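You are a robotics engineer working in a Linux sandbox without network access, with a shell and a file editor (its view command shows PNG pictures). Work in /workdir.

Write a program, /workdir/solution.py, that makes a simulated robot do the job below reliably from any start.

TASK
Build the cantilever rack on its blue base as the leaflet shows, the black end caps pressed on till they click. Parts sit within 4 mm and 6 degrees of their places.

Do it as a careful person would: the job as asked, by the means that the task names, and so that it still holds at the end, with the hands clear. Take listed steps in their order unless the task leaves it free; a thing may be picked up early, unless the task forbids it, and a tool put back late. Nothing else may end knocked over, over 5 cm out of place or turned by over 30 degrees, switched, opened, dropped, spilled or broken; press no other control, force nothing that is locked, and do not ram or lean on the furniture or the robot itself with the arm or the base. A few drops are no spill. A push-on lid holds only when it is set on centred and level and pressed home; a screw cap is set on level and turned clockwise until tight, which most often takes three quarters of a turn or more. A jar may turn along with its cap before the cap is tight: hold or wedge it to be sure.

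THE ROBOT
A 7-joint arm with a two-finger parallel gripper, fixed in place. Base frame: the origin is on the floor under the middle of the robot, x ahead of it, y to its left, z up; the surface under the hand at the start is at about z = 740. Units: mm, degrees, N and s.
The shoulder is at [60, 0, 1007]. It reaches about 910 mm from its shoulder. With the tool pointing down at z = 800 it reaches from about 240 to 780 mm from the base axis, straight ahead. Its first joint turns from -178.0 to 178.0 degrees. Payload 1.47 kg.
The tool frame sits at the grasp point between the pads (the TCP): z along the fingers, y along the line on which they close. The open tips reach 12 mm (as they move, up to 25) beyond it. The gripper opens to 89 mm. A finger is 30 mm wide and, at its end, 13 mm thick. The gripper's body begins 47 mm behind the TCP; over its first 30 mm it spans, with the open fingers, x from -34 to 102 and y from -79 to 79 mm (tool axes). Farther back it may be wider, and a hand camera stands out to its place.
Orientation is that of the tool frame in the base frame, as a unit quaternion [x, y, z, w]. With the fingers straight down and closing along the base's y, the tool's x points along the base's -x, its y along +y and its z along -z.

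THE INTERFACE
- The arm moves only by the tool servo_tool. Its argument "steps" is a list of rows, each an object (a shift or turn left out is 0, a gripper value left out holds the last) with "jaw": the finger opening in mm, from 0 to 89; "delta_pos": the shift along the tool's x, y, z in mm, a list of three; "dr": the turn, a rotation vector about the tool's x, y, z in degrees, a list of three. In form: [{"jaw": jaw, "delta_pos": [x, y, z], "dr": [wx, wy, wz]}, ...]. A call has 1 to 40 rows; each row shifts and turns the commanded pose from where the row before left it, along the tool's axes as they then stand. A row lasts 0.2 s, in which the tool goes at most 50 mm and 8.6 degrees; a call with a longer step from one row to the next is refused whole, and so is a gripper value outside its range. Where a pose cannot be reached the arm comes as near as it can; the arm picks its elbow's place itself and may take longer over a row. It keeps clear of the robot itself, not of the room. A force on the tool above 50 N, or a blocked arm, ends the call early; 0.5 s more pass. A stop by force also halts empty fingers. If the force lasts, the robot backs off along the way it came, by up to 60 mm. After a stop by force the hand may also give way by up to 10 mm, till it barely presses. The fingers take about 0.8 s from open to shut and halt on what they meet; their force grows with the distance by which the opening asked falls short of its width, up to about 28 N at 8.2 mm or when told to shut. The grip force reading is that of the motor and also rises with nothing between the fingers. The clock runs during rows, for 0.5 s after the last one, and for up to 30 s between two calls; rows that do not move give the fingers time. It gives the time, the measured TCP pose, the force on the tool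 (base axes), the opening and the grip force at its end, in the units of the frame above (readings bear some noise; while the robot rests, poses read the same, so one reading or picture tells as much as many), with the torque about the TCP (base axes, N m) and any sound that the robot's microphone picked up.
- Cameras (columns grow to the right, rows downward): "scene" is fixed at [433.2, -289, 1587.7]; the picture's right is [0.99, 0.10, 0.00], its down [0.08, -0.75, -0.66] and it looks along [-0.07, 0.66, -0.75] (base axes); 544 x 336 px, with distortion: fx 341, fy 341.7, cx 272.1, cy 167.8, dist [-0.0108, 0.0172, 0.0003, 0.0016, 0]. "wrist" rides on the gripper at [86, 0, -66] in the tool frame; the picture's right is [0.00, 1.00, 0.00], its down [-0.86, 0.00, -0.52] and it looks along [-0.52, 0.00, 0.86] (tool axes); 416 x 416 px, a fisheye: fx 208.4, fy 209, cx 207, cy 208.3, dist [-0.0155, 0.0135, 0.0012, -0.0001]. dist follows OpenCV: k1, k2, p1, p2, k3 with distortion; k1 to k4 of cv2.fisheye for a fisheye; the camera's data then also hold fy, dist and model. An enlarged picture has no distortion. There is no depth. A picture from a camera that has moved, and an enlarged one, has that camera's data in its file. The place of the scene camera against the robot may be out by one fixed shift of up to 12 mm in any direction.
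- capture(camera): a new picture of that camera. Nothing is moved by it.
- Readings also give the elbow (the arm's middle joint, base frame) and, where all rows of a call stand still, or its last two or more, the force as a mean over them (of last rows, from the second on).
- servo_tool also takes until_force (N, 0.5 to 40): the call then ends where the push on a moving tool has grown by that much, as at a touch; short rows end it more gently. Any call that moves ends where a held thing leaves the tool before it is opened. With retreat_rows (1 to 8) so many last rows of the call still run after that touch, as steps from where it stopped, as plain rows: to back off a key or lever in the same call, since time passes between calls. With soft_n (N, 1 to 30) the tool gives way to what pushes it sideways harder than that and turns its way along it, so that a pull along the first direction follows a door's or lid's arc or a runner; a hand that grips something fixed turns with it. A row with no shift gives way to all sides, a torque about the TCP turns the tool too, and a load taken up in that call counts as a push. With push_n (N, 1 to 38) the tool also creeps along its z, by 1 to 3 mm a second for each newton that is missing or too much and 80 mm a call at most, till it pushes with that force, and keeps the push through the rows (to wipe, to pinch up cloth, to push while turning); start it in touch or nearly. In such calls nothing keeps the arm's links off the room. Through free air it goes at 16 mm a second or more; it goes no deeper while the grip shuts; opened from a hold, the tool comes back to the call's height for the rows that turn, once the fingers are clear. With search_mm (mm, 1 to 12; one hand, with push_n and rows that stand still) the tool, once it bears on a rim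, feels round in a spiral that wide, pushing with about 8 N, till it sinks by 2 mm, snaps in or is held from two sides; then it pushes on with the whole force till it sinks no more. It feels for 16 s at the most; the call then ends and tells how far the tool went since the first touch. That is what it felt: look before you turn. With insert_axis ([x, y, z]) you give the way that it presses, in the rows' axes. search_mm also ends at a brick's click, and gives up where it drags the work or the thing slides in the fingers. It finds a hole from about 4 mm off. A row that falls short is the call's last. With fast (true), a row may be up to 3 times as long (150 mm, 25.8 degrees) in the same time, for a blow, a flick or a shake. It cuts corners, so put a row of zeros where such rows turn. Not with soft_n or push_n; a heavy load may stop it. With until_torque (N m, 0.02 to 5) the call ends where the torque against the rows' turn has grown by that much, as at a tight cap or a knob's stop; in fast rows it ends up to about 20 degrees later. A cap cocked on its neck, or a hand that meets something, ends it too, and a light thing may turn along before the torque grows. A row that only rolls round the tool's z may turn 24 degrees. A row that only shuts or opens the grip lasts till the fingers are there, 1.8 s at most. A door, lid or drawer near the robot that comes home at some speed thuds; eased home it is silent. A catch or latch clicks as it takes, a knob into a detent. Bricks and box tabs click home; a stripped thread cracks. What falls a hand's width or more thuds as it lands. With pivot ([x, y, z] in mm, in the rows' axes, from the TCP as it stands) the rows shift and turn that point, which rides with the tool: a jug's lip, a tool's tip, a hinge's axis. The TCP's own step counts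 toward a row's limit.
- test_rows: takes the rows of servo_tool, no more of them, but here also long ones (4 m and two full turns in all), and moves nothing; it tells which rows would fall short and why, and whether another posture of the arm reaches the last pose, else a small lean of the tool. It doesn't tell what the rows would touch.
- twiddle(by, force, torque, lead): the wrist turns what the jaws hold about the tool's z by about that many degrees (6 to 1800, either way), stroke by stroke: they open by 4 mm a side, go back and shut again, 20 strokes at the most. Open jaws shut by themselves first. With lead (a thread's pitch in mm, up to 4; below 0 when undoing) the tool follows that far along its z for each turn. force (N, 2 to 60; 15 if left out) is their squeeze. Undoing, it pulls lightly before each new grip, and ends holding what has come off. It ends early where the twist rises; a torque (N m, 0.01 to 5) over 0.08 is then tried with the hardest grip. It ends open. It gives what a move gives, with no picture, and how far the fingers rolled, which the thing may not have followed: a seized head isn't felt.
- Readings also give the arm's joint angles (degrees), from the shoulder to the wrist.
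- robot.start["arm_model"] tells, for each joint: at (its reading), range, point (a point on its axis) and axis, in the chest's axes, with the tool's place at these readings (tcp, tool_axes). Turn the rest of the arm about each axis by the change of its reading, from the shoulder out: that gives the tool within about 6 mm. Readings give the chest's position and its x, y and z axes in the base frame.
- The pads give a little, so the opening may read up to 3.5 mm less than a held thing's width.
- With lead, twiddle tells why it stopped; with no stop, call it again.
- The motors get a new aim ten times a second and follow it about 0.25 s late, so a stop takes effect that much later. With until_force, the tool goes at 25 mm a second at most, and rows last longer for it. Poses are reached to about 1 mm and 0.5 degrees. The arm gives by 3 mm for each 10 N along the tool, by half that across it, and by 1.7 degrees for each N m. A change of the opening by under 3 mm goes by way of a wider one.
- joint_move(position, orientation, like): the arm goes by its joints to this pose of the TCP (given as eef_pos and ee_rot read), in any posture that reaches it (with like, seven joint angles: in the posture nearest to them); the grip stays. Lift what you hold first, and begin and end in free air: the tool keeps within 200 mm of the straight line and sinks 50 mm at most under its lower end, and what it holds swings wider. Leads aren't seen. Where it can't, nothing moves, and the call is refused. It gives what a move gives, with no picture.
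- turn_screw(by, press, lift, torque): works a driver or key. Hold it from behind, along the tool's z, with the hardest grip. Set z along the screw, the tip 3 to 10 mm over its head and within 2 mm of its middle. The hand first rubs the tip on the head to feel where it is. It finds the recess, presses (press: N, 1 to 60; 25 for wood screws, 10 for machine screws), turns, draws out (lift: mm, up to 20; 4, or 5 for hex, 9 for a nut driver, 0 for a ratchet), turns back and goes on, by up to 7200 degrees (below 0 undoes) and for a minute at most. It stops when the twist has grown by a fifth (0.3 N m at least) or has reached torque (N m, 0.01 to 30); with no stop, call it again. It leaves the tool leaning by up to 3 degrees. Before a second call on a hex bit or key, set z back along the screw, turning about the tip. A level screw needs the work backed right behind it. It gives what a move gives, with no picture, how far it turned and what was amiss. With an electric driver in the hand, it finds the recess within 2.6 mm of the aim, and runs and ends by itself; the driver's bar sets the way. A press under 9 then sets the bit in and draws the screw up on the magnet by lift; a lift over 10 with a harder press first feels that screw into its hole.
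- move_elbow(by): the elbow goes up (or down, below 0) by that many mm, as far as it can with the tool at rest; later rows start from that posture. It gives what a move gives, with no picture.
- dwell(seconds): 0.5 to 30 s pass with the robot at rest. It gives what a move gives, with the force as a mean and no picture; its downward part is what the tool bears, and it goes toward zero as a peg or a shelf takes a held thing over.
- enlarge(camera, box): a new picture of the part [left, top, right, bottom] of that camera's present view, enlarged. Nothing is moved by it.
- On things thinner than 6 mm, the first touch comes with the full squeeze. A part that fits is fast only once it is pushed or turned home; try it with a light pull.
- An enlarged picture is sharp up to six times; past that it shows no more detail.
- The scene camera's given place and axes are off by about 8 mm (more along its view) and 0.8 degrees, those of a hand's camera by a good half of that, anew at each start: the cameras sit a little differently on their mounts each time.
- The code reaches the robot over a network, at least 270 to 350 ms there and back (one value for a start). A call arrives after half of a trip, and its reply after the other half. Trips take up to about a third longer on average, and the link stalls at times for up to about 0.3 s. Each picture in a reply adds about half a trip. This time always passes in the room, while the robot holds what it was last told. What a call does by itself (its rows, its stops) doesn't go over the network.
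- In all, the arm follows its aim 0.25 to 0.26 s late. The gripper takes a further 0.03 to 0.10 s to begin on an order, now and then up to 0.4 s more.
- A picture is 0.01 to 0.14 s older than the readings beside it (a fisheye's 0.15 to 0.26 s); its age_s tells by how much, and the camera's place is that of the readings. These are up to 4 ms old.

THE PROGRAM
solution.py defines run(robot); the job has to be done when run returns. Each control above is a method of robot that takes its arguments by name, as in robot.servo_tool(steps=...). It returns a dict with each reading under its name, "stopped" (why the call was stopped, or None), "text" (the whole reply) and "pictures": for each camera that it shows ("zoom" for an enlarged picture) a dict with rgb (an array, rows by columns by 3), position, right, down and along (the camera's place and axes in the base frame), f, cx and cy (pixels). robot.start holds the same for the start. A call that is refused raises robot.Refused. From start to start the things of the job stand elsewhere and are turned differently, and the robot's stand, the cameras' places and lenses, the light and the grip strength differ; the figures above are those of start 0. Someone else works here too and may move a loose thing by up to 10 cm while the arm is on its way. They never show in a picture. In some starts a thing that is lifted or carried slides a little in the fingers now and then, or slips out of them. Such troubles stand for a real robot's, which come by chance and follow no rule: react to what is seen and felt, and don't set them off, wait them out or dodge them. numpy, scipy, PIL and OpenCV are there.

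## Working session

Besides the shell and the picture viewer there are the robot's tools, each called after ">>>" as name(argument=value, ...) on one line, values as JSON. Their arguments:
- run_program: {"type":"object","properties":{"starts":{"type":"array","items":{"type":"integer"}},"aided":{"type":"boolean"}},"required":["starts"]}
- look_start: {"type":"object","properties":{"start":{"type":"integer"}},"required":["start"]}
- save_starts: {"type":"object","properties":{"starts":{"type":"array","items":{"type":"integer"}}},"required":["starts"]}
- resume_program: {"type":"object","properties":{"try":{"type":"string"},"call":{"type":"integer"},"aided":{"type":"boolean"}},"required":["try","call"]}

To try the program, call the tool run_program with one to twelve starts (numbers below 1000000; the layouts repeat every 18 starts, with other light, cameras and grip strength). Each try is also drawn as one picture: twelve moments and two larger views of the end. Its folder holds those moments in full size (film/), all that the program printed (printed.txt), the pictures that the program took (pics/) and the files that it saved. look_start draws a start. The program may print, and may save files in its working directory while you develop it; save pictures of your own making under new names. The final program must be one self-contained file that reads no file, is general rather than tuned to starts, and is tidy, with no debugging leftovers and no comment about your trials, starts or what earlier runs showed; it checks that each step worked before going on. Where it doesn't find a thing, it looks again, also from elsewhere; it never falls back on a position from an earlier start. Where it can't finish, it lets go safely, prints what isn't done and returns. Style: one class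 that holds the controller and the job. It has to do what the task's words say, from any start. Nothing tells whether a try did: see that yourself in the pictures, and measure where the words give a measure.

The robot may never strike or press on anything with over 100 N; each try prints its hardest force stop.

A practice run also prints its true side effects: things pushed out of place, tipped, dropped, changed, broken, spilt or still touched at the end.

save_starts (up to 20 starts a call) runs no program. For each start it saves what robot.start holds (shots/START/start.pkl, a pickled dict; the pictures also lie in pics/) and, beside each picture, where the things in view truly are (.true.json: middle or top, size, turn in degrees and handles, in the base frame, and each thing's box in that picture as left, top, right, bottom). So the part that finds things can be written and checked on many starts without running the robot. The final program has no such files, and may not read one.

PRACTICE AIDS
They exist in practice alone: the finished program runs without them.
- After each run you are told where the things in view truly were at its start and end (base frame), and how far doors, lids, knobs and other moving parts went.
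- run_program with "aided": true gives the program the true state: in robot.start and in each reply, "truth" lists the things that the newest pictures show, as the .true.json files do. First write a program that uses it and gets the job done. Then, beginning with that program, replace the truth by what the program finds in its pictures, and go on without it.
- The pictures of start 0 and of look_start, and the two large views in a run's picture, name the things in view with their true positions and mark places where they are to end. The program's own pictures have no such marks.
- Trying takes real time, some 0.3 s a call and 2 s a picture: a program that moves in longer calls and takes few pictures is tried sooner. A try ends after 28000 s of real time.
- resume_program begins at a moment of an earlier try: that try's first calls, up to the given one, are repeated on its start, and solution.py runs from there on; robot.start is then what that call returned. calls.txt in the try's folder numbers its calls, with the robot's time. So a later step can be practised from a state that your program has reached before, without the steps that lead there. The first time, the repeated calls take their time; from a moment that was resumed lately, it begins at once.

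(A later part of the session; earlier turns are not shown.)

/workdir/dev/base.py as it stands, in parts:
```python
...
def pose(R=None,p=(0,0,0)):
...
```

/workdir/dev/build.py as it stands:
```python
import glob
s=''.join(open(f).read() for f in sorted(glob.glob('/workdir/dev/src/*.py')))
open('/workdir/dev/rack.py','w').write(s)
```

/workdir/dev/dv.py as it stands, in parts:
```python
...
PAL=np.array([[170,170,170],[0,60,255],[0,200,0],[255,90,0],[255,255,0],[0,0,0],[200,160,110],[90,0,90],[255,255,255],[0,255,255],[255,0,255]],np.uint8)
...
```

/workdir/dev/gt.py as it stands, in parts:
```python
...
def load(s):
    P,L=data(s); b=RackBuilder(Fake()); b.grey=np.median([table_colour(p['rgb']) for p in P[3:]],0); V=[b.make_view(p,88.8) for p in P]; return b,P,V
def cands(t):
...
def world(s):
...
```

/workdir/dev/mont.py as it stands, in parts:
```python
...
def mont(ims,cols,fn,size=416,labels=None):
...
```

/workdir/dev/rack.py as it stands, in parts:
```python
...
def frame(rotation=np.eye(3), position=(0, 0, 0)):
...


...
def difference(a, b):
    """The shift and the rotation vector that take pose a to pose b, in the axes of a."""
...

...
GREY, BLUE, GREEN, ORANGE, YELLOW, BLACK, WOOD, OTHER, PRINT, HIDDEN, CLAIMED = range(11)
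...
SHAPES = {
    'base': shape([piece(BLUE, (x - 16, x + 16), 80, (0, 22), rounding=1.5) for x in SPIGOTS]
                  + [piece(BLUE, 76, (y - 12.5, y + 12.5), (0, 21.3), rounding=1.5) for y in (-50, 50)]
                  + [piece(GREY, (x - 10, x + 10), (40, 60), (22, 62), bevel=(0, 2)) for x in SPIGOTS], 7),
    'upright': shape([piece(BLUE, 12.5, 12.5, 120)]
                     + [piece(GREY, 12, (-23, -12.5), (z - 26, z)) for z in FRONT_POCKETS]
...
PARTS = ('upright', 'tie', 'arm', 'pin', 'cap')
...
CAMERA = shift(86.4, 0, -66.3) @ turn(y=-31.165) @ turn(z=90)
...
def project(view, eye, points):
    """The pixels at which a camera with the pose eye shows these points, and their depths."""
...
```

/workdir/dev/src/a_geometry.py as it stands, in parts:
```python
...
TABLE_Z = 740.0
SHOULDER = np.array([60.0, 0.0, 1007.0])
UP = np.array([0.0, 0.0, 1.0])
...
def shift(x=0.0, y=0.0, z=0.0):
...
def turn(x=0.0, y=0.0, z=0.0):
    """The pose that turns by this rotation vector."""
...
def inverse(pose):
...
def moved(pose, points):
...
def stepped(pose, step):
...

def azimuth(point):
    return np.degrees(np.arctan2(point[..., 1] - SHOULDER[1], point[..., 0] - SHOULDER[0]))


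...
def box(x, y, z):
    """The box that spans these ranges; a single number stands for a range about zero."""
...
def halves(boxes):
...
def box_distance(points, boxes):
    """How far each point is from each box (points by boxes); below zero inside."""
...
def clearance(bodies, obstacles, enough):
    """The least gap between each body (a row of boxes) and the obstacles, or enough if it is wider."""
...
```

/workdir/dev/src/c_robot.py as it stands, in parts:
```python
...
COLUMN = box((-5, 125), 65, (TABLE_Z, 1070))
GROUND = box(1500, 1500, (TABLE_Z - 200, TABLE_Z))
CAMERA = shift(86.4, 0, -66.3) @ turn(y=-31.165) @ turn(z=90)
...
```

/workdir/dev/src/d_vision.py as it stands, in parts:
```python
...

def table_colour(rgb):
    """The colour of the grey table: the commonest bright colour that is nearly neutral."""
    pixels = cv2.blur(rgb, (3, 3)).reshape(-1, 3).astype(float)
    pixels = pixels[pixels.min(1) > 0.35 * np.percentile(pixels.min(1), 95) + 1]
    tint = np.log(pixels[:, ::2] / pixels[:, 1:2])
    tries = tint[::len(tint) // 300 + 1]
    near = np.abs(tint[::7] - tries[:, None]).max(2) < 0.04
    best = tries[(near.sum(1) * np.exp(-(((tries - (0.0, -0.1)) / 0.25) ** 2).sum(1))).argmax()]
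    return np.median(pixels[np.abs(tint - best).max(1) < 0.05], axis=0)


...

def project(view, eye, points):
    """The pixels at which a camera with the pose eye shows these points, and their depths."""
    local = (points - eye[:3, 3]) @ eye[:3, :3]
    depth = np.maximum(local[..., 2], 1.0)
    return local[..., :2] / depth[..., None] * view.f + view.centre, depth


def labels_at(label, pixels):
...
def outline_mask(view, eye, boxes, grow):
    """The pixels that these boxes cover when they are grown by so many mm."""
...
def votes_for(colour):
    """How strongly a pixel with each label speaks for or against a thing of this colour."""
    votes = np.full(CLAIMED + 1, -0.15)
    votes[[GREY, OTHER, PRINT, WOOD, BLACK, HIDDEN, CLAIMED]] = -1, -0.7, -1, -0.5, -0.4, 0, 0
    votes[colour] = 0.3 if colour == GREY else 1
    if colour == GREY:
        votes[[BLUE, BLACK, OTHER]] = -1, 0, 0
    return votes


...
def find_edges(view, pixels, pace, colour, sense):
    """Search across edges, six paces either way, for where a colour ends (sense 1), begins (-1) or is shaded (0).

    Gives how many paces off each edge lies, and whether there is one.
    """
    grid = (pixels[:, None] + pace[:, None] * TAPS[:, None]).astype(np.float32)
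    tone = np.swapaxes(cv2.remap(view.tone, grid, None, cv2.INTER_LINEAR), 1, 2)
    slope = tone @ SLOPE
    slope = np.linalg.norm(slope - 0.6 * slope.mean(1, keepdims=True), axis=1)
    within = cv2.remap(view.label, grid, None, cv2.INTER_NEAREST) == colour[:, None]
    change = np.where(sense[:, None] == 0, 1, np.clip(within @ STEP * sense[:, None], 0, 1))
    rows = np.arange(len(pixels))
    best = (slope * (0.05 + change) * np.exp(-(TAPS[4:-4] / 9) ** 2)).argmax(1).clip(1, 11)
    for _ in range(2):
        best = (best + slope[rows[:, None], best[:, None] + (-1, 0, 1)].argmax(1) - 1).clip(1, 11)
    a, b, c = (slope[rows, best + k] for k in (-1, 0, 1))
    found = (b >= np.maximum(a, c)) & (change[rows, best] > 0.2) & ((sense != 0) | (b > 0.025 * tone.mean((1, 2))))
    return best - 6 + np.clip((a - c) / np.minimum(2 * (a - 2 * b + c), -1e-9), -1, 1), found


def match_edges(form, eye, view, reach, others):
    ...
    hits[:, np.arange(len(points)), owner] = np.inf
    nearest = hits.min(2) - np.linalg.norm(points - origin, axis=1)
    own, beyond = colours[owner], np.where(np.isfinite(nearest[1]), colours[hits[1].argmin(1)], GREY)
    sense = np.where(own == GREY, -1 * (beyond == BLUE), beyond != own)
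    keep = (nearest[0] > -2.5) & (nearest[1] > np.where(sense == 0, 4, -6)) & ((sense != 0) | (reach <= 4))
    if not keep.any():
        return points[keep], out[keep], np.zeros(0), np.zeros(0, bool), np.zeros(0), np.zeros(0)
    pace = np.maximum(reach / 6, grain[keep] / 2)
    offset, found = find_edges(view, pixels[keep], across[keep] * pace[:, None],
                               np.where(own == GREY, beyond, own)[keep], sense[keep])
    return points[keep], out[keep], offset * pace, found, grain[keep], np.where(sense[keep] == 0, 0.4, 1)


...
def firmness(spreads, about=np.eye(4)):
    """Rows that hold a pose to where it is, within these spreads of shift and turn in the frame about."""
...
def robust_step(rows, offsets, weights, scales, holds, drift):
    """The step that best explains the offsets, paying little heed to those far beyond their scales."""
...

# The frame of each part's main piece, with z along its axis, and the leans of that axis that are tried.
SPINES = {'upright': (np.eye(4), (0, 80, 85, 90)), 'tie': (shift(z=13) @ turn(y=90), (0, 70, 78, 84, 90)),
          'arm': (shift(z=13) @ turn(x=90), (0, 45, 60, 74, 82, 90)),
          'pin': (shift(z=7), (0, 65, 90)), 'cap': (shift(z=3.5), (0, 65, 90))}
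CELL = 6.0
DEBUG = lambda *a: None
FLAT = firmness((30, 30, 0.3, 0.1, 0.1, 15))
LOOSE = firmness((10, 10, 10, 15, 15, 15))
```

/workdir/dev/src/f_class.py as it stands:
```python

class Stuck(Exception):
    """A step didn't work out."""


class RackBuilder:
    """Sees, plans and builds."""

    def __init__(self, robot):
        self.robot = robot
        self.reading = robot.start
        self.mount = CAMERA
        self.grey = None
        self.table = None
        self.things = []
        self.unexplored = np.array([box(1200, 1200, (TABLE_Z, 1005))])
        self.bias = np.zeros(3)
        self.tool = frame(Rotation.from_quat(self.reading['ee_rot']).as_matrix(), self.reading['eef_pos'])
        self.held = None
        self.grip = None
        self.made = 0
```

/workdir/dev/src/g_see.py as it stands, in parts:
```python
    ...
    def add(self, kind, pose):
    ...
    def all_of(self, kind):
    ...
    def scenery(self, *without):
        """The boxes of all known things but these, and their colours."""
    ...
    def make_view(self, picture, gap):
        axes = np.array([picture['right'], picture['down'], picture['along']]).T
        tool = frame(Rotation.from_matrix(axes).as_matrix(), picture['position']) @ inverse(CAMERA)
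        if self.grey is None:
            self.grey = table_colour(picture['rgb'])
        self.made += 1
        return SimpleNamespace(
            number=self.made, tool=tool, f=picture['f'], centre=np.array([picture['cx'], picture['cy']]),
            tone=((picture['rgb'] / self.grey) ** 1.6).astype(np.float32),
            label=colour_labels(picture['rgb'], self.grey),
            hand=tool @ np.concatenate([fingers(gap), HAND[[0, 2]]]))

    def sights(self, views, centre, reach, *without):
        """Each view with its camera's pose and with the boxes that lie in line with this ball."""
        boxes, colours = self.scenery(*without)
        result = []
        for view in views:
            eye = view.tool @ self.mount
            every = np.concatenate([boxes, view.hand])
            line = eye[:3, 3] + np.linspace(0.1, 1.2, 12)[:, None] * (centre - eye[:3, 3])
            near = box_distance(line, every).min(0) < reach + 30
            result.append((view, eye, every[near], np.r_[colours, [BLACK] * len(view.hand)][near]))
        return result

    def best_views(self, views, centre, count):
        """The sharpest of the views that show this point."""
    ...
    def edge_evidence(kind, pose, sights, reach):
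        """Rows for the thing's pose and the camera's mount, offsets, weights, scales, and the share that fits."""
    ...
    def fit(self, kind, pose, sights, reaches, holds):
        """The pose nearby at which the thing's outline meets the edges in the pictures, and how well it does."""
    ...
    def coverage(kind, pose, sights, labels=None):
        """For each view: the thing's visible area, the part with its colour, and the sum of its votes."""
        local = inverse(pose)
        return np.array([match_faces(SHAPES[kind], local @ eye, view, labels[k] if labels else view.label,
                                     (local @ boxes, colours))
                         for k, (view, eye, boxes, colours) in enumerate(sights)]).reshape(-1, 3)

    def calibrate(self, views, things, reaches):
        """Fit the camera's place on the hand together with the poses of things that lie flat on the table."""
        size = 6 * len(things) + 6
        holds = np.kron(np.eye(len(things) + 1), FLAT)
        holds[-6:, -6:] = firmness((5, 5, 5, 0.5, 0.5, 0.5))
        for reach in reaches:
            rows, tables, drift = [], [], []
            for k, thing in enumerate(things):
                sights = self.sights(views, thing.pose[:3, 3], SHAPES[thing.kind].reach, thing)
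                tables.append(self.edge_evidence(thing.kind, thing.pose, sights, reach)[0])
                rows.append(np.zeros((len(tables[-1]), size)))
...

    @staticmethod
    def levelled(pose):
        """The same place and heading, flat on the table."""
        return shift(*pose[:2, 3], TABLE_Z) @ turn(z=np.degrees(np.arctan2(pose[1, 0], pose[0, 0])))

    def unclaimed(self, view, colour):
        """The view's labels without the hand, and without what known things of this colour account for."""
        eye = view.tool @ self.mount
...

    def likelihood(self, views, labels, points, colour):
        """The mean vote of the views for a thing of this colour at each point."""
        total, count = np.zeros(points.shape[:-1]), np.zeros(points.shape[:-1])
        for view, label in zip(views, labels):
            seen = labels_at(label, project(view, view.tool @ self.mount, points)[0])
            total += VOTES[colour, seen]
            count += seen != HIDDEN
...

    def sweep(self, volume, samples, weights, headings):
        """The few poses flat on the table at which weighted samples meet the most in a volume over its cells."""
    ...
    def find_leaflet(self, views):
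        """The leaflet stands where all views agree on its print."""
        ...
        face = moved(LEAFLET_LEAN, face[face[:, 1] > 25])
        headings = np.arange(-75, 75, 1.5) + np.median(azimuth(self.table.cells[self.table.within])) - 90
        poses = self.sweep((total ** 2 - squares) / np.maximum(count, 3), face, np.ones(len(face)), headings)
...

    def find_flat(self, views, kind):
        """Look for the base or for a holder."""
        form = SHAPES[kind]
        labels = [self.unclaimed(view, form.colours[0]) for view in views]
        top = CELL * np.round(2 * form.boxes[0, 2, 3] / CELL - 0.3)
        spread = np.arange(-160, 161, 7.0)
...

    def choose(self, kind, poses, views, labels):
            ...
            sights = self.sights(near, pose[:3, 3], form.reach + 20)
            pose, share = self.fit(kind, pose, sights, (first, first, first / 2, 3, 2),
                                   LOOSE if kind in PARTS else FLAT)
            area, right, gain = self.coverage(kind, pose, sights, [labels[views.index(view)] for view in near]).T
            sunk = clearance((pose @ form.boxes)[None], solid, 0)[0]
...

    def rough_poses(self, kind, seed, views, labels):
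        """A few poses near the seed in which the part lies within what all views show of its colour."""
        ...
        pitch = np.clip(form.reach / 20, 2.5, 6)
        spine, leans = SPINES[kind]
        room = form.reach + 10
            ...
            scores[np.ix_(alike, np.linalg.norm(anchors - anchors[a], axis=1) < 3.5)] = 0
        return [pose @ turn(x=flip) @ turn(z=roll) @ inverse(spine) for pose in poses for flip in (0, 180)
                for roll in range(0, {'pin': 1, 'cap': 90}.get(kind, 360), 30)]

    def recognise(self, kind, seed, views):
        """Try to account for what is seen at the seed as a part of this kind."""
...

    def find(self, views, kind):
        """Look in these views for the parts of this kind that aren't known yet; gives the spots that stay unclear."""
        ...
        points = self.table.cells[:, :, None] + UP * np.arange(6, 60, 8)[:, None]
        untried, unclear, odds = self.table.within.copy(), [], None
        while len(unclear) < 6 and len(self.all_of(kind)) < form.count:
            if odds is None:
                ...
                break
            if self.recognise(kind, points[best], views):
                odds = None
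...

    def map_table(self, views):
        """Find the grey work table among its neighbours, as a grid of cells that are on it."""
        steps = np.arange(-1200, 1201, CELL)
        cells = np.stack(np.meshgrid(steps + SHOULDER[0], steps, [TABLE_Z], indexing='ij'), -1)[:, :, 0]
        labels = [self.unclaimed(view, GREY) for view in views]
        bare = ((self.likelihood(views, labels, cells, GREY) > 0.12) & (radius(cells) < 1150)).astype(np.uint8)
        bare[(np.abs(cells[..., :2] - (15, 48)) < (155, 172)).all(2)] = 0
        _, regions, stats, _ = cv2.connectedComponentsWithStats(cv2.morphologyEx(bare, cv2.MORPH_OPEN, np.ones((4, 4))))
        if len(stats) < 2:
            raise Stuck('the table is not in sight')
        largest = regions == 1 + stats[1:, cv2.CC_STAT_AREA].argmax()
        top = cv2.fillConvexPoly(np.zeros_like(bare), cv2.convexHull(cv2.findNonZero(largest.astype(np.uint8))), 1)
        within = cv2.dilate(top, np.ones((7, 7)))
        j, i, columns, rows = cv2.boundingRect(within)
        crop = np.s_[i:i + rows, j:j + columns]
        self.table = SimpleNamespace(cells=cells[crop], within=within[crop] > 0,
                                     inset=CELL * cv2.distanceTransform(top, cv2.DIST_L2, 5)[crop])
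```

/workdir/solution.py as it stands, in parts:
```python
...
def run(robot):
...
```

View /tmp/a.png

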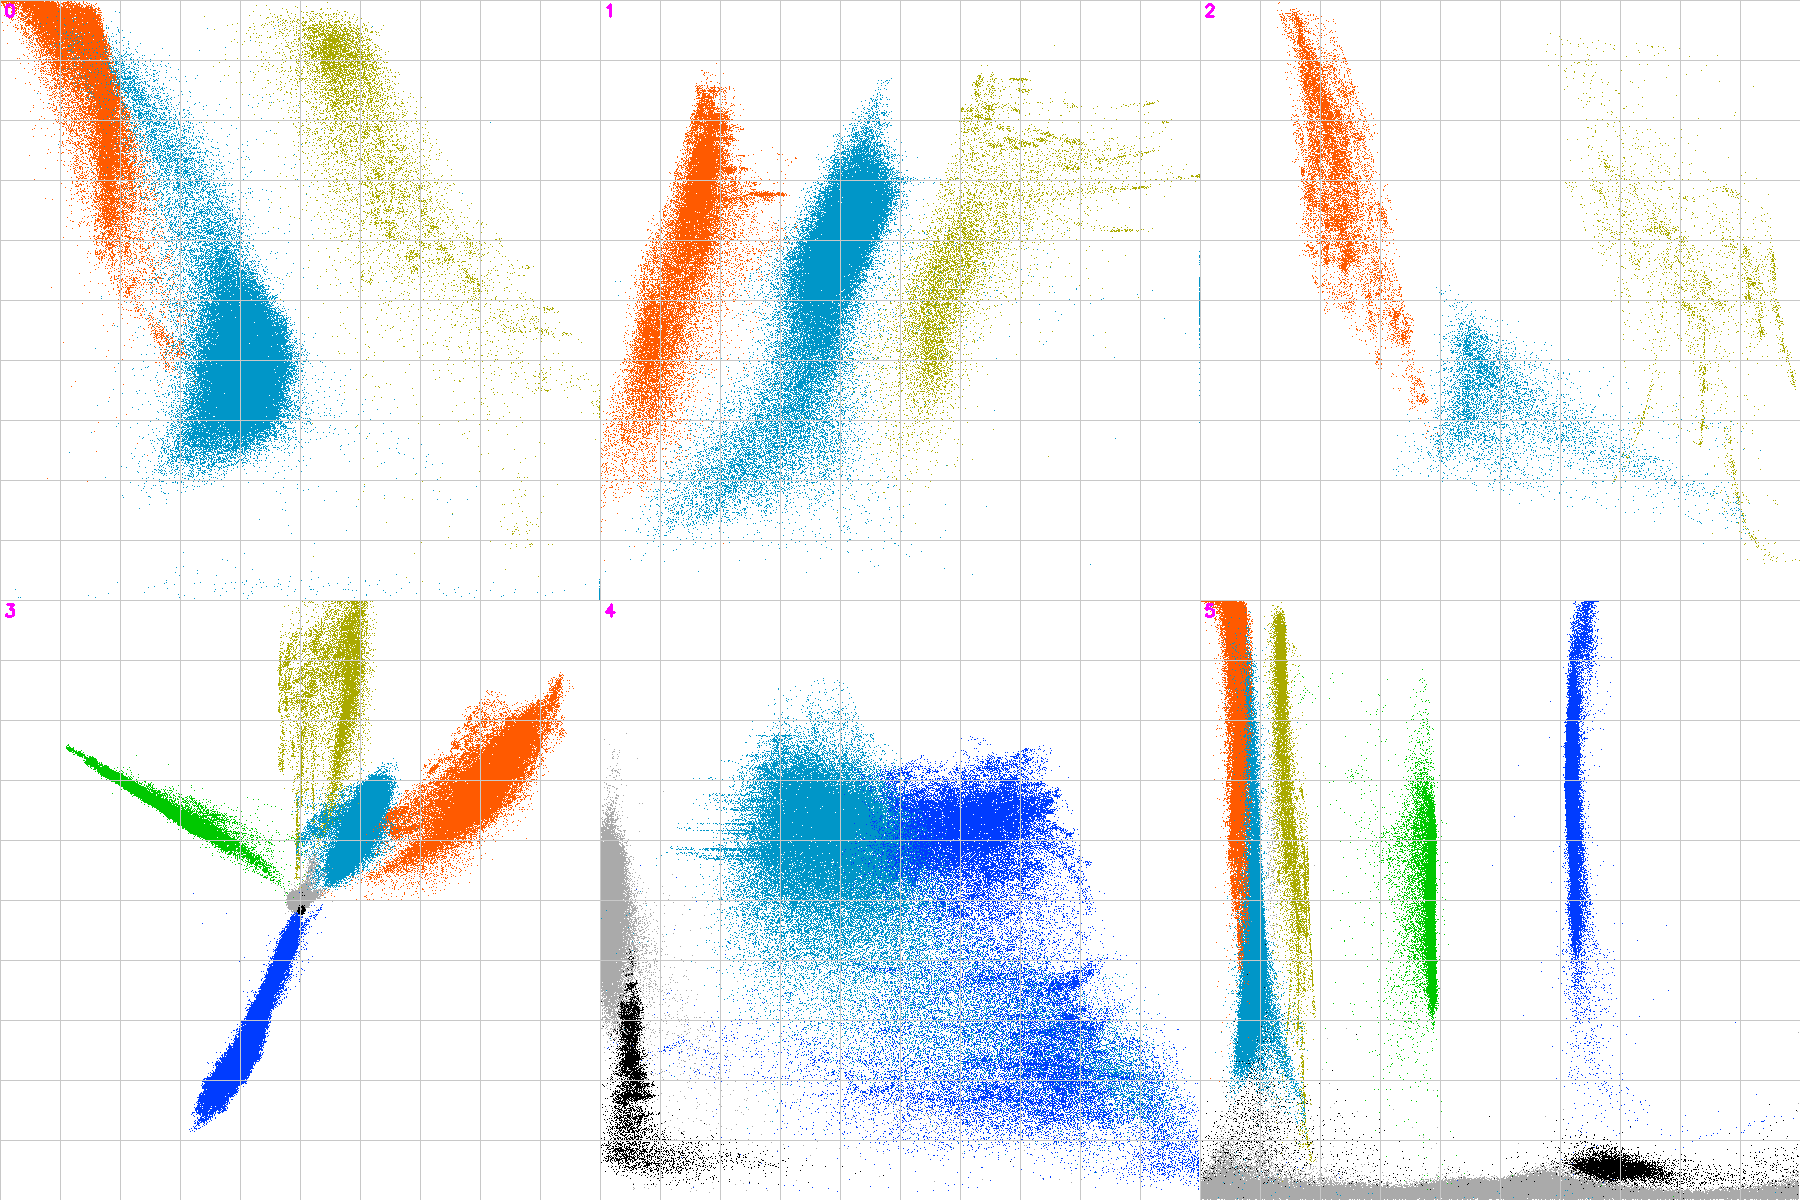

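```bash
cd /workdir/dev; python3 - <<'E'
s=open('src/d_vision.py').read()
a=s.index('def table_colour'); b=s.index('def project')
s=s[:a]+'''def table_colour(rgb, guess, tolerance):
    """The colour of the grey table in this picture: that of the pixels with nearly the tint of the guess."""
    pixels = cv2.blur(rgb, (3, 3))[::3, ::3].reshape(-1, 3)
    light = pixels / guess
    alike = (np.ptp(light, axis=1) < tolerance * light.mean(1)) & (light.mean(1) > 0.6)
    return np.median(pixels[alike], axis=0) if alike.mean() > 0.06 else guess


def colour_labels(rgb, grey):
    """The colour of each pixel. Hues are taken in linear light, where glare doesn't change them."""
    smooth = cv2.GaussianBlur(rgb.astype(np.float32), (0, 0), 0.6)
    light = smooth / grey.astype(np.float32)
    hue = (cv2.cvtColor(light ** 2.2, cv2.COLOR_RGB2HSV)[..., 0] + 20) % 360 - 20
    value, chroma = light.max(2), np.ptp(light, axis=2)
    pure = chroma / (value + 1e-6)
    bluish = cv2.GaussianBlur(light[..., 2] - light[..., 1], (0, 0), 1.2) > 0.025 * value + 0.003
    label = np.full(hue.shape, OTHER, np.uint8)
    label[pure < 0.16] = GREY
    label[((value < 0.45) & (chroma < 0.07)) | ((value < 0.85) & (pure < 0.16) & bluish)] = BLACK
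    label[(hue > 222) & (hue < 250) & (pure > 0.22) & (chroma > 0.06)] = BLUE
    label[(hue > 90) & (hue < 150) & (pure > 0.22) & (chroma > 0.08)] = GREEN
    warm = (hue < 68) & (pure > 0.16) & (chroma > 0.1)
    label[warm] = WOOD
    label[warm & (hue > 45 - 18 * pure) & ((pure > 0.36) | (hue > 56)) & (value > 0.4)] = YELLOW
    label[warm & (pure > 0.3) & (hue < np.where(smooth[..., 0] > 247, 26, 4.5 + 12.5 * value))] = ORANGE
    return label


'''+s[b:]
s=s.replace("(0, 65, 90)","(0, 90)")
open('src/d_vision.py','w').write(s)
s=open('src/g_see.py').read()
s=s.replace("""        if self.grey is None:
            self.grey = table_colour(picture['rgb'])
""","""        rgb = picture['rgb']
        if not self.greys:
            self.greys.append(table_colour(rgb[:len(rgb) * 3 // 5], np.array([150, 147, 137]), 0.2))
        grey = table_colour(rgb, np.median(self.greys, axis=0), 0.07) if picture['f'] > 130 else self.greys[0]
        self.greys.append(grey)
""")
s=s.replace("""            tone=((picture['rgb'] / self.grey) ** 1.6).astype(np.float32),
            label=colour_labels(picture['rgb'], self.grey),
""","""            tone=((rgb / grey) ** 1.6).astype(np.float32), label=colour_labels(rgb, grey),
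""")
s=s.replace("""            pose, share = self.fit(kind, pose, sights, (first, first, first / 2, 3, 2),
                                   LOOSE if kind in PARTS else FLAT)
""","""            pose, share = self.fit(kind, pose, sights, (first, first, first / 2, 3, 2), leeway(kind, pose))
""")
s=s.replace("""        untried, unclear, odds = self.table.within.copy(), [], None
""","""        untried, unclear, odds = self.table.inset > 12 if kind == 'cap' else self.table.within.copy(), [], None
""")
open('src/g_see.py','w').write(s)
s=open('src/d_vision.py').read()
s=s.replace("LOOSE = firmness((10, 10, 10, 15, 15, 15))\n",'''

def leeway(kind, pose):
    """How firmly a first guess at a pose is held. A cap's outline tells too little of how it leans."""
    if kind not in PARTS:
        return FLAT
    lean = {'cap': 0.2, 'pin': 4}.get(kind, 15)
    return firmness((10, 10, 10, lean, lean, 15), frame(pose[:3, :3].T))
''')
open('src/d_vision.py','w').write(s)
s=open('src/f_class.py').read().replace("self.grey = None","self.greys = []"); open('src/f_class.py','w').write(s)
s=open('gt.py').read().replace("b.grey=np.median([table_colour(p['rgb']) for p in P[3:]],0); ","b.grey=0; "); open('gt.py','w').write(s)
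E
python3 build.py
cat > t_see.py <<'E'
from gt import *
def diff(b,s):
    th=pickle.load(open(f'/workdir/dev/gt/{45+(s-45)%18}.pkl','rb'))[0]; out=[]
    for k,p in th:
        if k not in ('arm','tie','upright','pin'): continue
        c=b.all_of(k)
        if not c: continue
        x=min(c,key=lambda x:np.linalg.norm(x.pose[:3,3]-p[:3,3])); d=difference(p,x.pose); a=np.linalg.norm(d[3:]) if k!='pin' else np.degrees(np.arccos(min(1,p[:3,2]@x.pose[:3,2])))
        if np.linalg.norm(d[:3])>3.5 or a>9: out.append('%s@%s d%.0f a%.0f'%(k,p[:3,3].astype(int).tolist(),np.linalg.norm(d[:3]),a))
    return {k:f.count-len(b.all_of(k)) for k,f in SHAPES.items() if len(b.all_of(k))!=f.count},out
def see(s,dbg=None):
    b,P,V=load(s); t=time.time(); tt=[]
    b.map_table(V[:3]); b.find_leaflet(V[:13]); b.find_flat(V[3:13],'base')
    if not b.all_of('base'): print(s,'no base'); return b,P,V
    b.calibrate(V[3:],b.all_of('base'),(14,10,6,4,3,2,2)); tt.append(time.time()-t)
    for g in ('upright','tie','arm holder','upright holder','tie holder','pin holder','arm','pin','cap'):
        rack.DEBUG=print if g==dbg else lambda *a:0
        (b.find if g in PARTS else b.find_flat)(V[3:],g); tt.append(time.time()-t)
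    print(s,difference(CAMERA,b.mount).round(1),int(tt[-1]),*diff(b,s),[(*t.pose[:3,3].astype(int).tolist(),int(np.degrees(np.arccos(t.pose[2,2])))) for t in b.all_of('cap')],flush=True)
    pickle.dump(([(x.kind,x.pose) for x in b.things],b.mount,0),open(f'/tmp/w{s}.pkl','wb'))
    return b,P,V
def one(s): see(s)
if __name__=='__main__':
    from multiprocessing import Pool
    with Pool(2) as p: p.map(one,list(map(int,sys.argv[1:])),1)
E
export OMP_NUM_THREADS=1 OPENBLAS_NUM_THREADS=1; time python3 t_see.py $(seq 45 62) 2>&1 | tail -30
```

```text
46 [ 3.9  3.6  8.6 -0.  -0.3  0.4] 38 {'cap': 2, 'tie holder': 1} ['upright@[655, 102, 860] d0 a180', 'arm@[632, 481, 750] d26 a178', 'arm@[53, 541, 749] d27 a176', 'tie@[478, 408, 762] d1 a180', 'tie@[501, 475, 762] d0 a180'] []
45 [ 4.6  2.9  2.3 -0.  -0.1 -0.2] 39 {'cap': 2} ['arm@[111, 417, 755] d26 a179', 'tie@[468, 449, 760] d26 a180'] []
47 [ 0.8 -0.3 -6.6 -0.  -0.4  0.2] 32 {'cap': 1} ['arm@[216, -135, 750] d19 a93', 'tie@[477, -268, 762] d1 a180', 'tie@[622, -388, 760] d20 a180'] [(310, -727, 752, 89)]
48 no base
49 no base
50 [-0.4  5.5 -0.7  0.7  0.   0.1] 48 {'upright': 1, 'cap': 2} ['upright@[544, 24, 860] d2 a178', 'upright@[502, -51, 859] d87 a174', 'arm@[242, 232, 750] d26 a176', 'tie@[461, 390, 762] d1 a180'] []
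51 no base
52 [-2.5 -3.   4.3 -0.  -0.   0.1] 43 {} ['upright@[613, 455, 762] d49 a180', 'arm@[-7, 274, 760] d15 a125'] [(86, 227, 745, 179), (248, 287, 748, 90)]
53 [-0.7  1.   1.8 -0.1  0.  -0.2] 41 {} ['arm@[661, 409, 749] d27 a175'] [(993, -393, 757, 90), (991, -323, 760, 90)]
54 [ 3.1  6.3 -4.   0.5 -0.   0.3] 47 {} ['arm@[-12, 468, 746] d18 a89'] [(708, 654, 797, 89), (196, 207, 759, 90)]
55 no base
56 [ 0.5  2.2 -2.1  0.3  0.   0.2] 45 {'cap': 1} ['arm@[340, 588, 749] d25 a180', 'arm@[192, 577, 759] d6 a7', 'tie@[466, 509, 762] d26 a180', 'pin@[491, 114, 754] d8 a27'] [(821, 656, 754, 90)]
57 no base
58 [-1.1  0.  -3.7 -0.3 -0.4 -0.1] 48 {'upright': 1, 'cap': 2} ['upright@[516, 501, 877] d170 a169', 'arm@[-59, 322, 755] d20 a97', 'arm@[-119, 391, 750] d25 a180', 'arm@[-104, 469, 749] d26 a173'] []
59 [ 0.6  1.1  8.2 -0.   0.4  0. ] 41 {'cap': 1, 'tie holder': 1} ['upright@[748, 502, 859] d55 a179', 'arm@[176, 540, 750] d26 a179', 'tie@[308, 516, 762] d1 a180', 'tie@[306, 566, 762] d1 a180'] [(96, 236, 754, 179)]
60 [ 1.9  1.   6.2  0.3  0.2 -0. ] 47 {'upright': 1, 'tie holder': 1} ['upright@[540, 162, 860] d269 a173', 'pin@[432, 123, 765] d15 a173', 'tie@[424, 476, 788] d26 a180'] [(671, 21, 749, 89), (628, 56, 751, 89)]
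61 no base
62 [-1.1  0.3  0.1  0.   0.  -0.3] 38 {'cap': 2} ['tie@[700, 244, 762] d1 a180'] []
real	4m48.457s
user	8m55.730s
sys	0m12.761s
```

```bash
cd /workdir/dev; python3 - <<'E'
from gt import *
ims=[]
for s in (46,53,54,62):
    b,P,V=world(s); b.map_table(V[:3]); t=b.table
    top=cv2.remap(P[1]['rgb'],project(V[1],V[1].tool@b.mount,t.cells)[0].astype(np.float32),None,cv2.INTER_LINEAR); top[(t.inset>0)&(t.inset<9)]=(255,0,255)
    ims+=[top,PAL[V[1].label],P[11]['rgb'],PAL[V[11].label],P[-1]['rgb'],PAL[V[-1].label]]
mont(ims,6,'/tmp/a.png',320)
E
```

```text
(no output)
```

View /tmp/a.png

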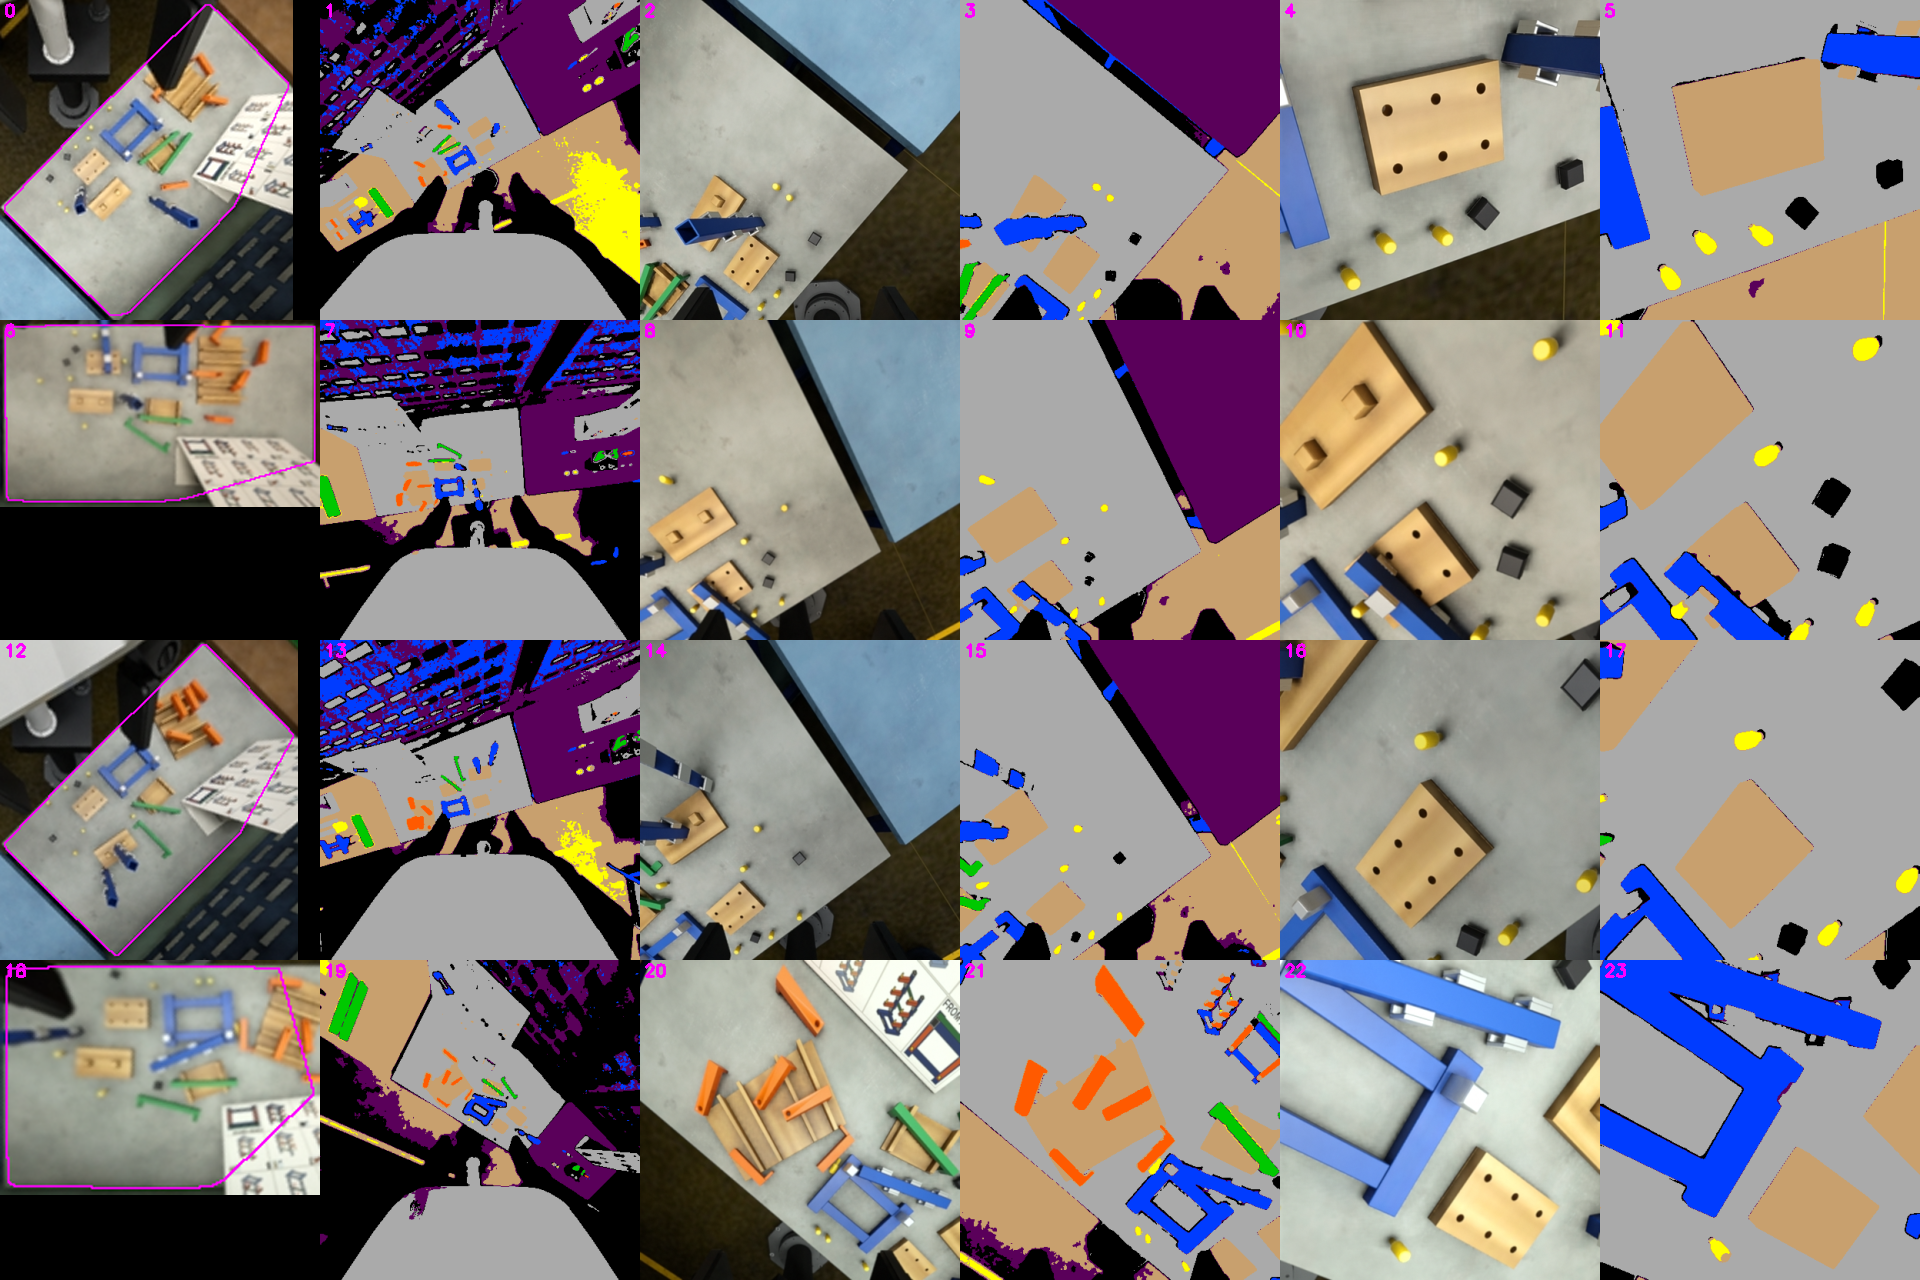

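```bash
cd /workdir/dev; python3 - <<'E'
s=open('src/g_see.py').read()
a=s.index('    def find_flat'); b=s.index('    def rough_poses')
s=s[:a]+'''    def flat_poses(self, views, labels, kind):
        """The likeliest poses of the base or of a holder."""
        form = SHAPES[kind]
        spread = np.arange(-160, 161, 7.0)
        samples = np.array(list(product(spread, spread, [form.boxes[0, 2, 3]])))
        outside = box_distance(samples, form.boxes).min(1)
        inner, ring = outside < 0, (outside > 4) & (outside < 14)
        volume = self.likelihood(views, labels, self.table.cells + 1.7 * samples[0, 2] * UP, form.colours[0])
        weights = inner / inner.sum() - 0.6 * ring / ring.sum()
        poses = self.sweep(volume[..., None], samples[inner | ring] * (1, 1, 0), weights[inner | ring],
                           np.arange(0, 180, 4))
        return [pose @ turn(z=half) for pose in poses for half in (0, 180)]

    def find_holder(self, views, kind):
        labels = self.unclaimed(views, WOOD)
        fits = [self.appraise(kind, pose, views, labels, (10, 10, 5, 3, 2))
                for pose in self.flat_poses(views, labels, kind)]
        best = max(fits, key=lambda fit: fit.score * fit.sound, default=None)
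        if best and best.sound:
            self.add(kind, best.pose)

    def place_base(self, views):
        """Find the base, and by it the camera's true place on the hand."""
        labels = self.unclaimed(views, BLUE)
        trials = []
        for pose in self.flat_poses(views, labels, 'base')[:2]:
            self.mount, pose = self.calibrated(CAMERA, pose, self.best_views(views, pose[:3, 3], 8), (16, 12, 8, 5, 3))
            trials.append((self.appraise('base', pose, views, labels, (2,)), self.mount))
        best, self.mount = max(trials, key=lambda trial: trial[0].score, default=(None, CAMERA))
        return best and best.sound and self.add('base', best.pose)

    def plausibility(self, kind, pose, *without):
        """Less for a part that is sunk into other things, and less if they don't bear it up."""
        if kind not in PARTS:
            return 1.0
        form = SHAPES[kind]
        solid = np.concatenate([self.scenery(*without)[0], GROUND[None]])
        solid = solid[box_distance(pose[None, :3, 3], solid)[0] < form.reach + 5]
        if len(solid) == 0:
            return 0.5
        points = moved(pose, np.vstack([form.edge, form.face]))
        distance = box_distance(points, solid).min(1)
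        touching = (points[distance < 3.5] - moved(pose, form.centre[None]))[:, :2].astype(np.float32)
        borne = len(touching) > 2 and cv2.pointPolygonTest(cv2.convexHull(touching), (0.0, 0.0), True) > -3
        return 0.95 ** max(-distance.min() - 2, 0) * (1 if borne else 0.75)

    def appraise(self, kind, pose, views, labels, reaches, *without):
        """Fit the thing from this pose on, and tell how well the views bear it out."""
        form = SHAPES[kind]
        near = self.best_views(views, pose[:3, 3], 6)
        sights = self.sights(near, pose[:3, 3], form.reach + 20, *without)
        pose, share = self.fit(kind, pose, sights, reaches, leeway(kind, pose))
        area, right, gain = self.coverage(kind, pose, sights, labels).T
        showing = ((right > 0.4 * area) & (right > 0.03 * form.area.sum())).sum()
        score = gain.sum() * (0.1 + share) * self.plausibility(kind, pose, *without)
        if kind == 'cap' and pose[2, 2] < 0.9:
            score *= 0.7
        sound = share > 0.35 and showing >= 2 and gain.sum() > 0.3 * area.sum()
        DEBUG(kind, pose[:3, 3], pose[2, :3], round(share, 2), showing, round(gain.sum() / (area.sum() + 1), 2), self.plausibility(kind, pose, *without), int(score))
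        return SimpleNamespace(pose=pose, share=share, score=score, sound=sound)

    def best_variant(self, kind, pose, views, labels, *without):
        """The best fit among the poses in which the part's main piece fills the same space."""
        spine, _, variants = SPINES[kind]
        poses = [pose @ spine @ variant @ inverse(spine) for variant in variants]
        if kind == 'cap' or (kind == 'upright' and abs(pose[2, 2]) > 0.98):
            poses = [self.lowered(kind, pose, *without) for pose in poses]
        odds = [self.plausibility(kind, pose, *without) for pose in poses]
        fits = [self.appraise(kind, pose, views, labels, (4, 3, 2), *without)
                for pose, chance in zip(poses, odds) if chance > 0.5 * max(odds)]
        return max(fits, key=lambda fit: fit.score)

    def lowered(self, kind, pose, *without):
        """The pose moved up or down till the thing rests on the table or on a holder."""
        boxes, colours = self.scenery(*without)
        rises = TABLE_Z - moved(pose, SHAPES[kind].vertices)[:, 2].min() + np.arange(0, 40, 2.0)
        poses = np.array([shift(z=rise) @ pose for rise in rises])
        return poses[(clearance(poses[:, None] @ SHAPES[kind].boxes, boxes[colours == WOOD], 0) > -1.5).argmax()]

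'''+s[b:]
s=s.replace("spine, leans = SPINES[kind]","spine, leans, _ = SPINES[kind]")
a=s.index('    def recognise'); b=s.index('    def find(self')
s=s[:a]+'''    def recognise(self, kind, seed, views, labels):
        """Try to account for what is seen at the seed as a part of this kind."""
        near = self.best_views(views, seed, 6)
        poses = self.rough_poses(kind, seed, near, labels)
        if not poses:
            return False
        sights = self.sights(near[:4], seed, 2 * SHAPES[kind].reach)
        gains = [self.coverage(kind, pose, sights, labels)[:, 2].sum() for pose in poses]
        first = np.clip(SHAPES[kind].reach / 6, 4, 10)
        fits = [self.appraise(kind, poses[k], views, labels, (first, first, first / 2, 3))
                for k in np.argsort(gains)[::-1][:5]]
        best = max(fits, key=lambda fit: fit.score)
        if best.share > 0.2:
            best = self.best_variant(kind, best.pose, views, labels)
        return best.sound and self.add(kind, best.pose)

'''+s[b:]
s=s.replace("labels = [self.unclaimed(view, form.colours[0]) for view in views]\n                odds","labels = self.unclaimed(views, form.colours[0])\n                odds")
s=s.replace("self.recognise(kind, points[best], views)","self.recognise(kind, points[best], views, labels)")
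s=s.replace("for view, label in zip(views, labels):\n            seen = labels_at(label,","for view in views:\n            seen = labels_at(labels[view.number],")
s=s.replace("labels[k] if labels else view.label,\n","labels[view.number] if labels else view.label,\n").replace("for k, (view, eye, boxes, colours) in enumerate(sights)]","for view, eye, boxes, colours in sights]")
a=s.index('    def calibrate'); b=s.index('    def likelihood')
s=s[:a]+'''    def calibrated(self, mount, pose, views, reaches, *without):
        """The camera's place on the hand and the base's pose, fitted together."""
        holds = np.kron(np.eye(2), FLAT)
        holds[6:, 6:] = firmness((5, 5, 9, 0.5, 0.5, 0.5))
        for reach in reaches:
            self.mount = mount
            sights = self.sights(views, pose[:3, 3], SHAPES['base'].reach, *without)
            table = self.edge_evidence('base', pose, sights, reach)[0]
            drift = np.r_[difference(levelled(pose), pose), difference(CAMERA, mount)]
            step = robust_step(table[:, :12], *table[:, 12:].T, holds, drift)
            mount, pose = stepped(mount, step[6:]), stepped(pose, step[:6])
        return mount, pose

    def unclaimed(self, views, colour, *without):
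        """Each view's labels without the hand, and without what known things of this colour account for."""
        boxes, colours = self.scenery(*without)
        labels = {}
        for view in views:
            eye = view.tool @ self.mount
            label = labels[view.number] = view.label.copy()
            known = boxes if colour == BLACK else boxes[(colours == colour) | (colours == PRINT)]
            label[(label == colour) & outline_mask(view, eye, known, 2.5)] = CLAIMED
            label[outline_mask(view, eye, view.hand, 2)] = HIDDEN
        return labels

'''+s[b:]
a=s.index('    def map_table')
s=s[:a]+'''    def map_table(self, views):
        """Find the grey work table among its neighbours, as a grid of cells that are on it."""
        steps = np.arange(-1320, 1321, CELL)
        cells = np.stack(np.meshgrid(steps + SHOULDER[0], steps, [TABLE_Z], indexing='ij'), -1)[:, :, 0]
        votes = np.float32(self.likelihood(views, self.unclaimed(views, GREY), cells, GREY))
        middle = (len(steps) // 2,) * 2
        trials = []
        for heading in np.arange(0, 360, 1.5):
            turned = cv2.warpAffine(votes, cv2.getRotationMatrix2D(middle, -heading, 1), votes.shape)
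            score = cv2.blur(turned, tuple(np.int32(2 * halves(TABLE)[1::-1] / CELL).tolist()))
            near = (np.abs(steps[:, None]) < 400) & (steps > 480) & (steps < 720)
            i, j = np.unravel_index(np.where(near, score, -1).argmax(), score.shape)
            trials.append((score[i, j], heading, steps[i], steps[j]))
        _, heading, x, y = max(trials)
        top = shift(SHOULDER[0]) @ turn(z=heading) @ shift(x, y) @ TABLE
        inset = -box_distance(cells.reshape(-1, 3), top[None]).reshape(votes.shape)
        j, i, columns, rows = cv2.boundingRect(np.uint8(inset > -20))
        crop = np.s_[i:i + rows, j:j + columns]
        self.table = SimpleNamespace(cells=cells[crop], inset=inset[crop], within=inset[crop] > -20, middle=top[:3, 3])

'''
s=s.replace("np.median(azimuth(self.table.cells[self.table.within])) - 90","azimuth(self.table.middle) - 90")
s=s.replace("""        return [pose @ turn(x=flip) @ turn(z=roll) @ inverse(spine) for pose in poses for flip in (0, 180)
                for roll in range(0, {'pin': 1, 'cap': 90}.get(kind, 360), 30)]
""","""        return [pose @ turn(x=flip) @ turn(z=roll) @ inverse(spine) for pose in poses for flip in (0, 180)
                for roll in range(0, {'pin': 1, 'cap': 90}.get(kind, 360), 30)]
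""")
open('src/g_see.py','w').write(s)

s=open('src/a_geometry.py').read()
s=s.replace("def azimuth(",'''def levelled(pose):
    """The same place and heading, flat on the table."""
    return shift(*pose[:2, 3], TABLE_Z) @ turn(z=np.degrees(np.arctan2(pose[1, 0], pose[0, 0])))


def azimuth(''',1)
open('src/a_geometry.py','w').write(s)
s=open('src/c_robot.py').read()
s=s.replace("GROUND = ","TABLE = box(600, 350, (0, 2 * TABLE_Z))\nGROUND = ",1); open('src/c_robot.py','w').write(s)
s=open('src/d_vision.py').read()
a=s.index("# The frame of each part's main"); b=s.index("CELL = 6.0")
s=s[:a]+'''# The frame of each part's main piece with z along its axis, the leans of that axis that are searched, and
# the turns that leave the main piece in the same space.
ROLLS = [turn(x=flip) @ turn(z=roll) for flip in (0, 180) for roll in (0, 90, 180, 270)]
SPINES = {'upright': (np.eye(4), (0, 80, 85, 90), ROLLS),
          'tie': (shift(z=13) @ turn(y=90), (0, 70, 78, 84, 90), ROLLS),
          'arm': (shift(z=13) @ turn(x=90), (0, 45, 60, 74, 82, 90), ROLLS),
          'pin': (shift(z=7), (0, 90), ROLLS[::4]),
          'cap': (shift(z=1), (0, 90), ROLLS[::4] + [roll @ turn(x=90) for roll in ROLLS[:4]])}
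'''+s[b:]
s=s.replace("        votes[[BLUE, BLACK, OTHER]] = -1, 0, 0\n","        votes[[BLUE, BLACK, OTHER, WOOD]] = -0.3, -0.1, -0.2, -0.1\n")
s=s.replace("""    within = cv2.remap(view.label, grid, None, cv2.INTER_NEAREST) == colour[:, None]
""","""    labels = cv2.remap(view.label, grid, None, cv2.INTER_NEAREST)
    within = labels == colour[:, None]
    covered = ((labels >= BLUE) & (labels <= YELLOW) & ~within)[:, 5:11].mean(1) > 0.6
""")
s=s.replace("/ np.minimum(2 * (a - 2 * b + c), -1e-9), -1, 1), found\n","/ np.minimum(2 * (a - 2 * b + c), -1e-9), -1, 1), found, covered\n")
s=s.replace("Gives how many paces off each edge lies, and whether there is one.","Gives how many paces off each edge lies, whether there is one, and whether another part covers the spot.")
s=s.replace("""    offset, found = find_edges(view, pixels[keep], across[keep] * pace[:, None],
                               np.where(own == GREY, beyond, own)[keep], sense[keep])
    return points[keep], out[keep], offset * pace, found, grain[keep], np.where(sense[keep] == 0, 0.4, 1)
""","""    offset, found, covered = find_edges(view, pixels[keep], across[keep] * pace[:, None],
                                        np.where(own == GREY, beyond, own)[keep], sense[keep])
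    weight = np.where(sense[keep] == 0, 0.4, 1) * np.where(covered, 0.1, 1)
    return points[keep], out[keep], offset * pace, found, grain[keep], weight
""")
open('src/d_vision.py','w').write(s)
s=open('t_see.py').read()
s=s.replace("b.find_flat(V[3:13],'base')","b.place_base(V[3:13])").replace("b.calibrate(V[3:],b.all_of('base'),(14,10,6,4,3,2,2))","B=b.all_of('base')[0]; b.mount,B.pose=b.calibrated(b.mount,B.pose,V[3:],(6,4,3,2,2),B)").replace("b.find_flat)","b.find_holder)").replace("'upright','tie','arm holder','upright holder','tie holder','pin holder'","'arm holder','upright holder','tie holder','pin holder','upright','tie'")
open('t_see.py','w').write(s)
E
python3 build.py; export OMP_NUM_THREADS=1 OPENBLAS_NUM_THREADS=1; python3 -c "
import cProfile,pstats
from t_see import *
cProfile.run('b,P,V=see(62)','/tmp/prof'); pstats.Stats('/tmp/prof').sort_stats('tottime').print_stats(12)
t=b.table; top=cv2.remap(P[1]['rgb'],project(V[1],V[1].tool@b.mount,t.cells)[0].astype(np.float32),None,cv2.INTER_LINEAR); top[(t.inset>0)&(t.inset<7)]=(255,0,255); print(t.middle,b.things[1].pose[:3,3]); mont([top],1,'/tmp/a.png',400)
" | cut -c1-250 | grep -v '^$'
```

```text
62 [-1.1  0.3  0.1  0.   0.  -0.3] 44 {'cap': 1} ['tie@[700, 244, 762] d26 a175'] [(367, -35, 748, 0)]
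Mon Dec 21 11:02:17 2026    /tmp/prof
         4020971 function calls (4020945 primitive calls) in 45.874 seconds
   Ordered by: internal time
   List reduced from 418 to 12 due to restriction <12>
   ncalls  tottime  percall  cumtime  percall filename:lineno(function)
       23   10.241    0.445   14.414    0.627 /workdir/dev/rack.py:788(rough_poses)
    25075    6.892    0.000    6.892    0.000 /workdir/dev/rack.py:374(project)
        6    4.358    0.726    4.492    0.749 /workdir/dev/rack.py:673(sweep)
   129975    2.310    0.000    2.310    0.000 {method 'reduce' of 'numpy.ufunc' objects}
    15115    2.020    0.000    2.317    0.000 /workdir/dev/rack.py:381(labels_at)
     4607    1.802    0.000    8.517    0.002 /workdir/dev/rack.py:436(match_edges)
     4597    1.643    0.000    3.638    0.001 /workdir/dev/rack.py:414(find_edges)
    11761    1.447    0.000    2.896    0.000 /workdir/dev/rack.py:129(ray_hits)
     9207    0.741    0.000    0.741    0.000 {remap}
     5534    0.661    0.000    3.058    0.001 /workdir/dev/rack.py:474(match_faces)
   116035    0.582    0.000    0.582    0.000 {method 'astype' of 'numpy.ndarray' objects}
[690. 246. 740.] [506.92 226.03 740.1 ]
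```

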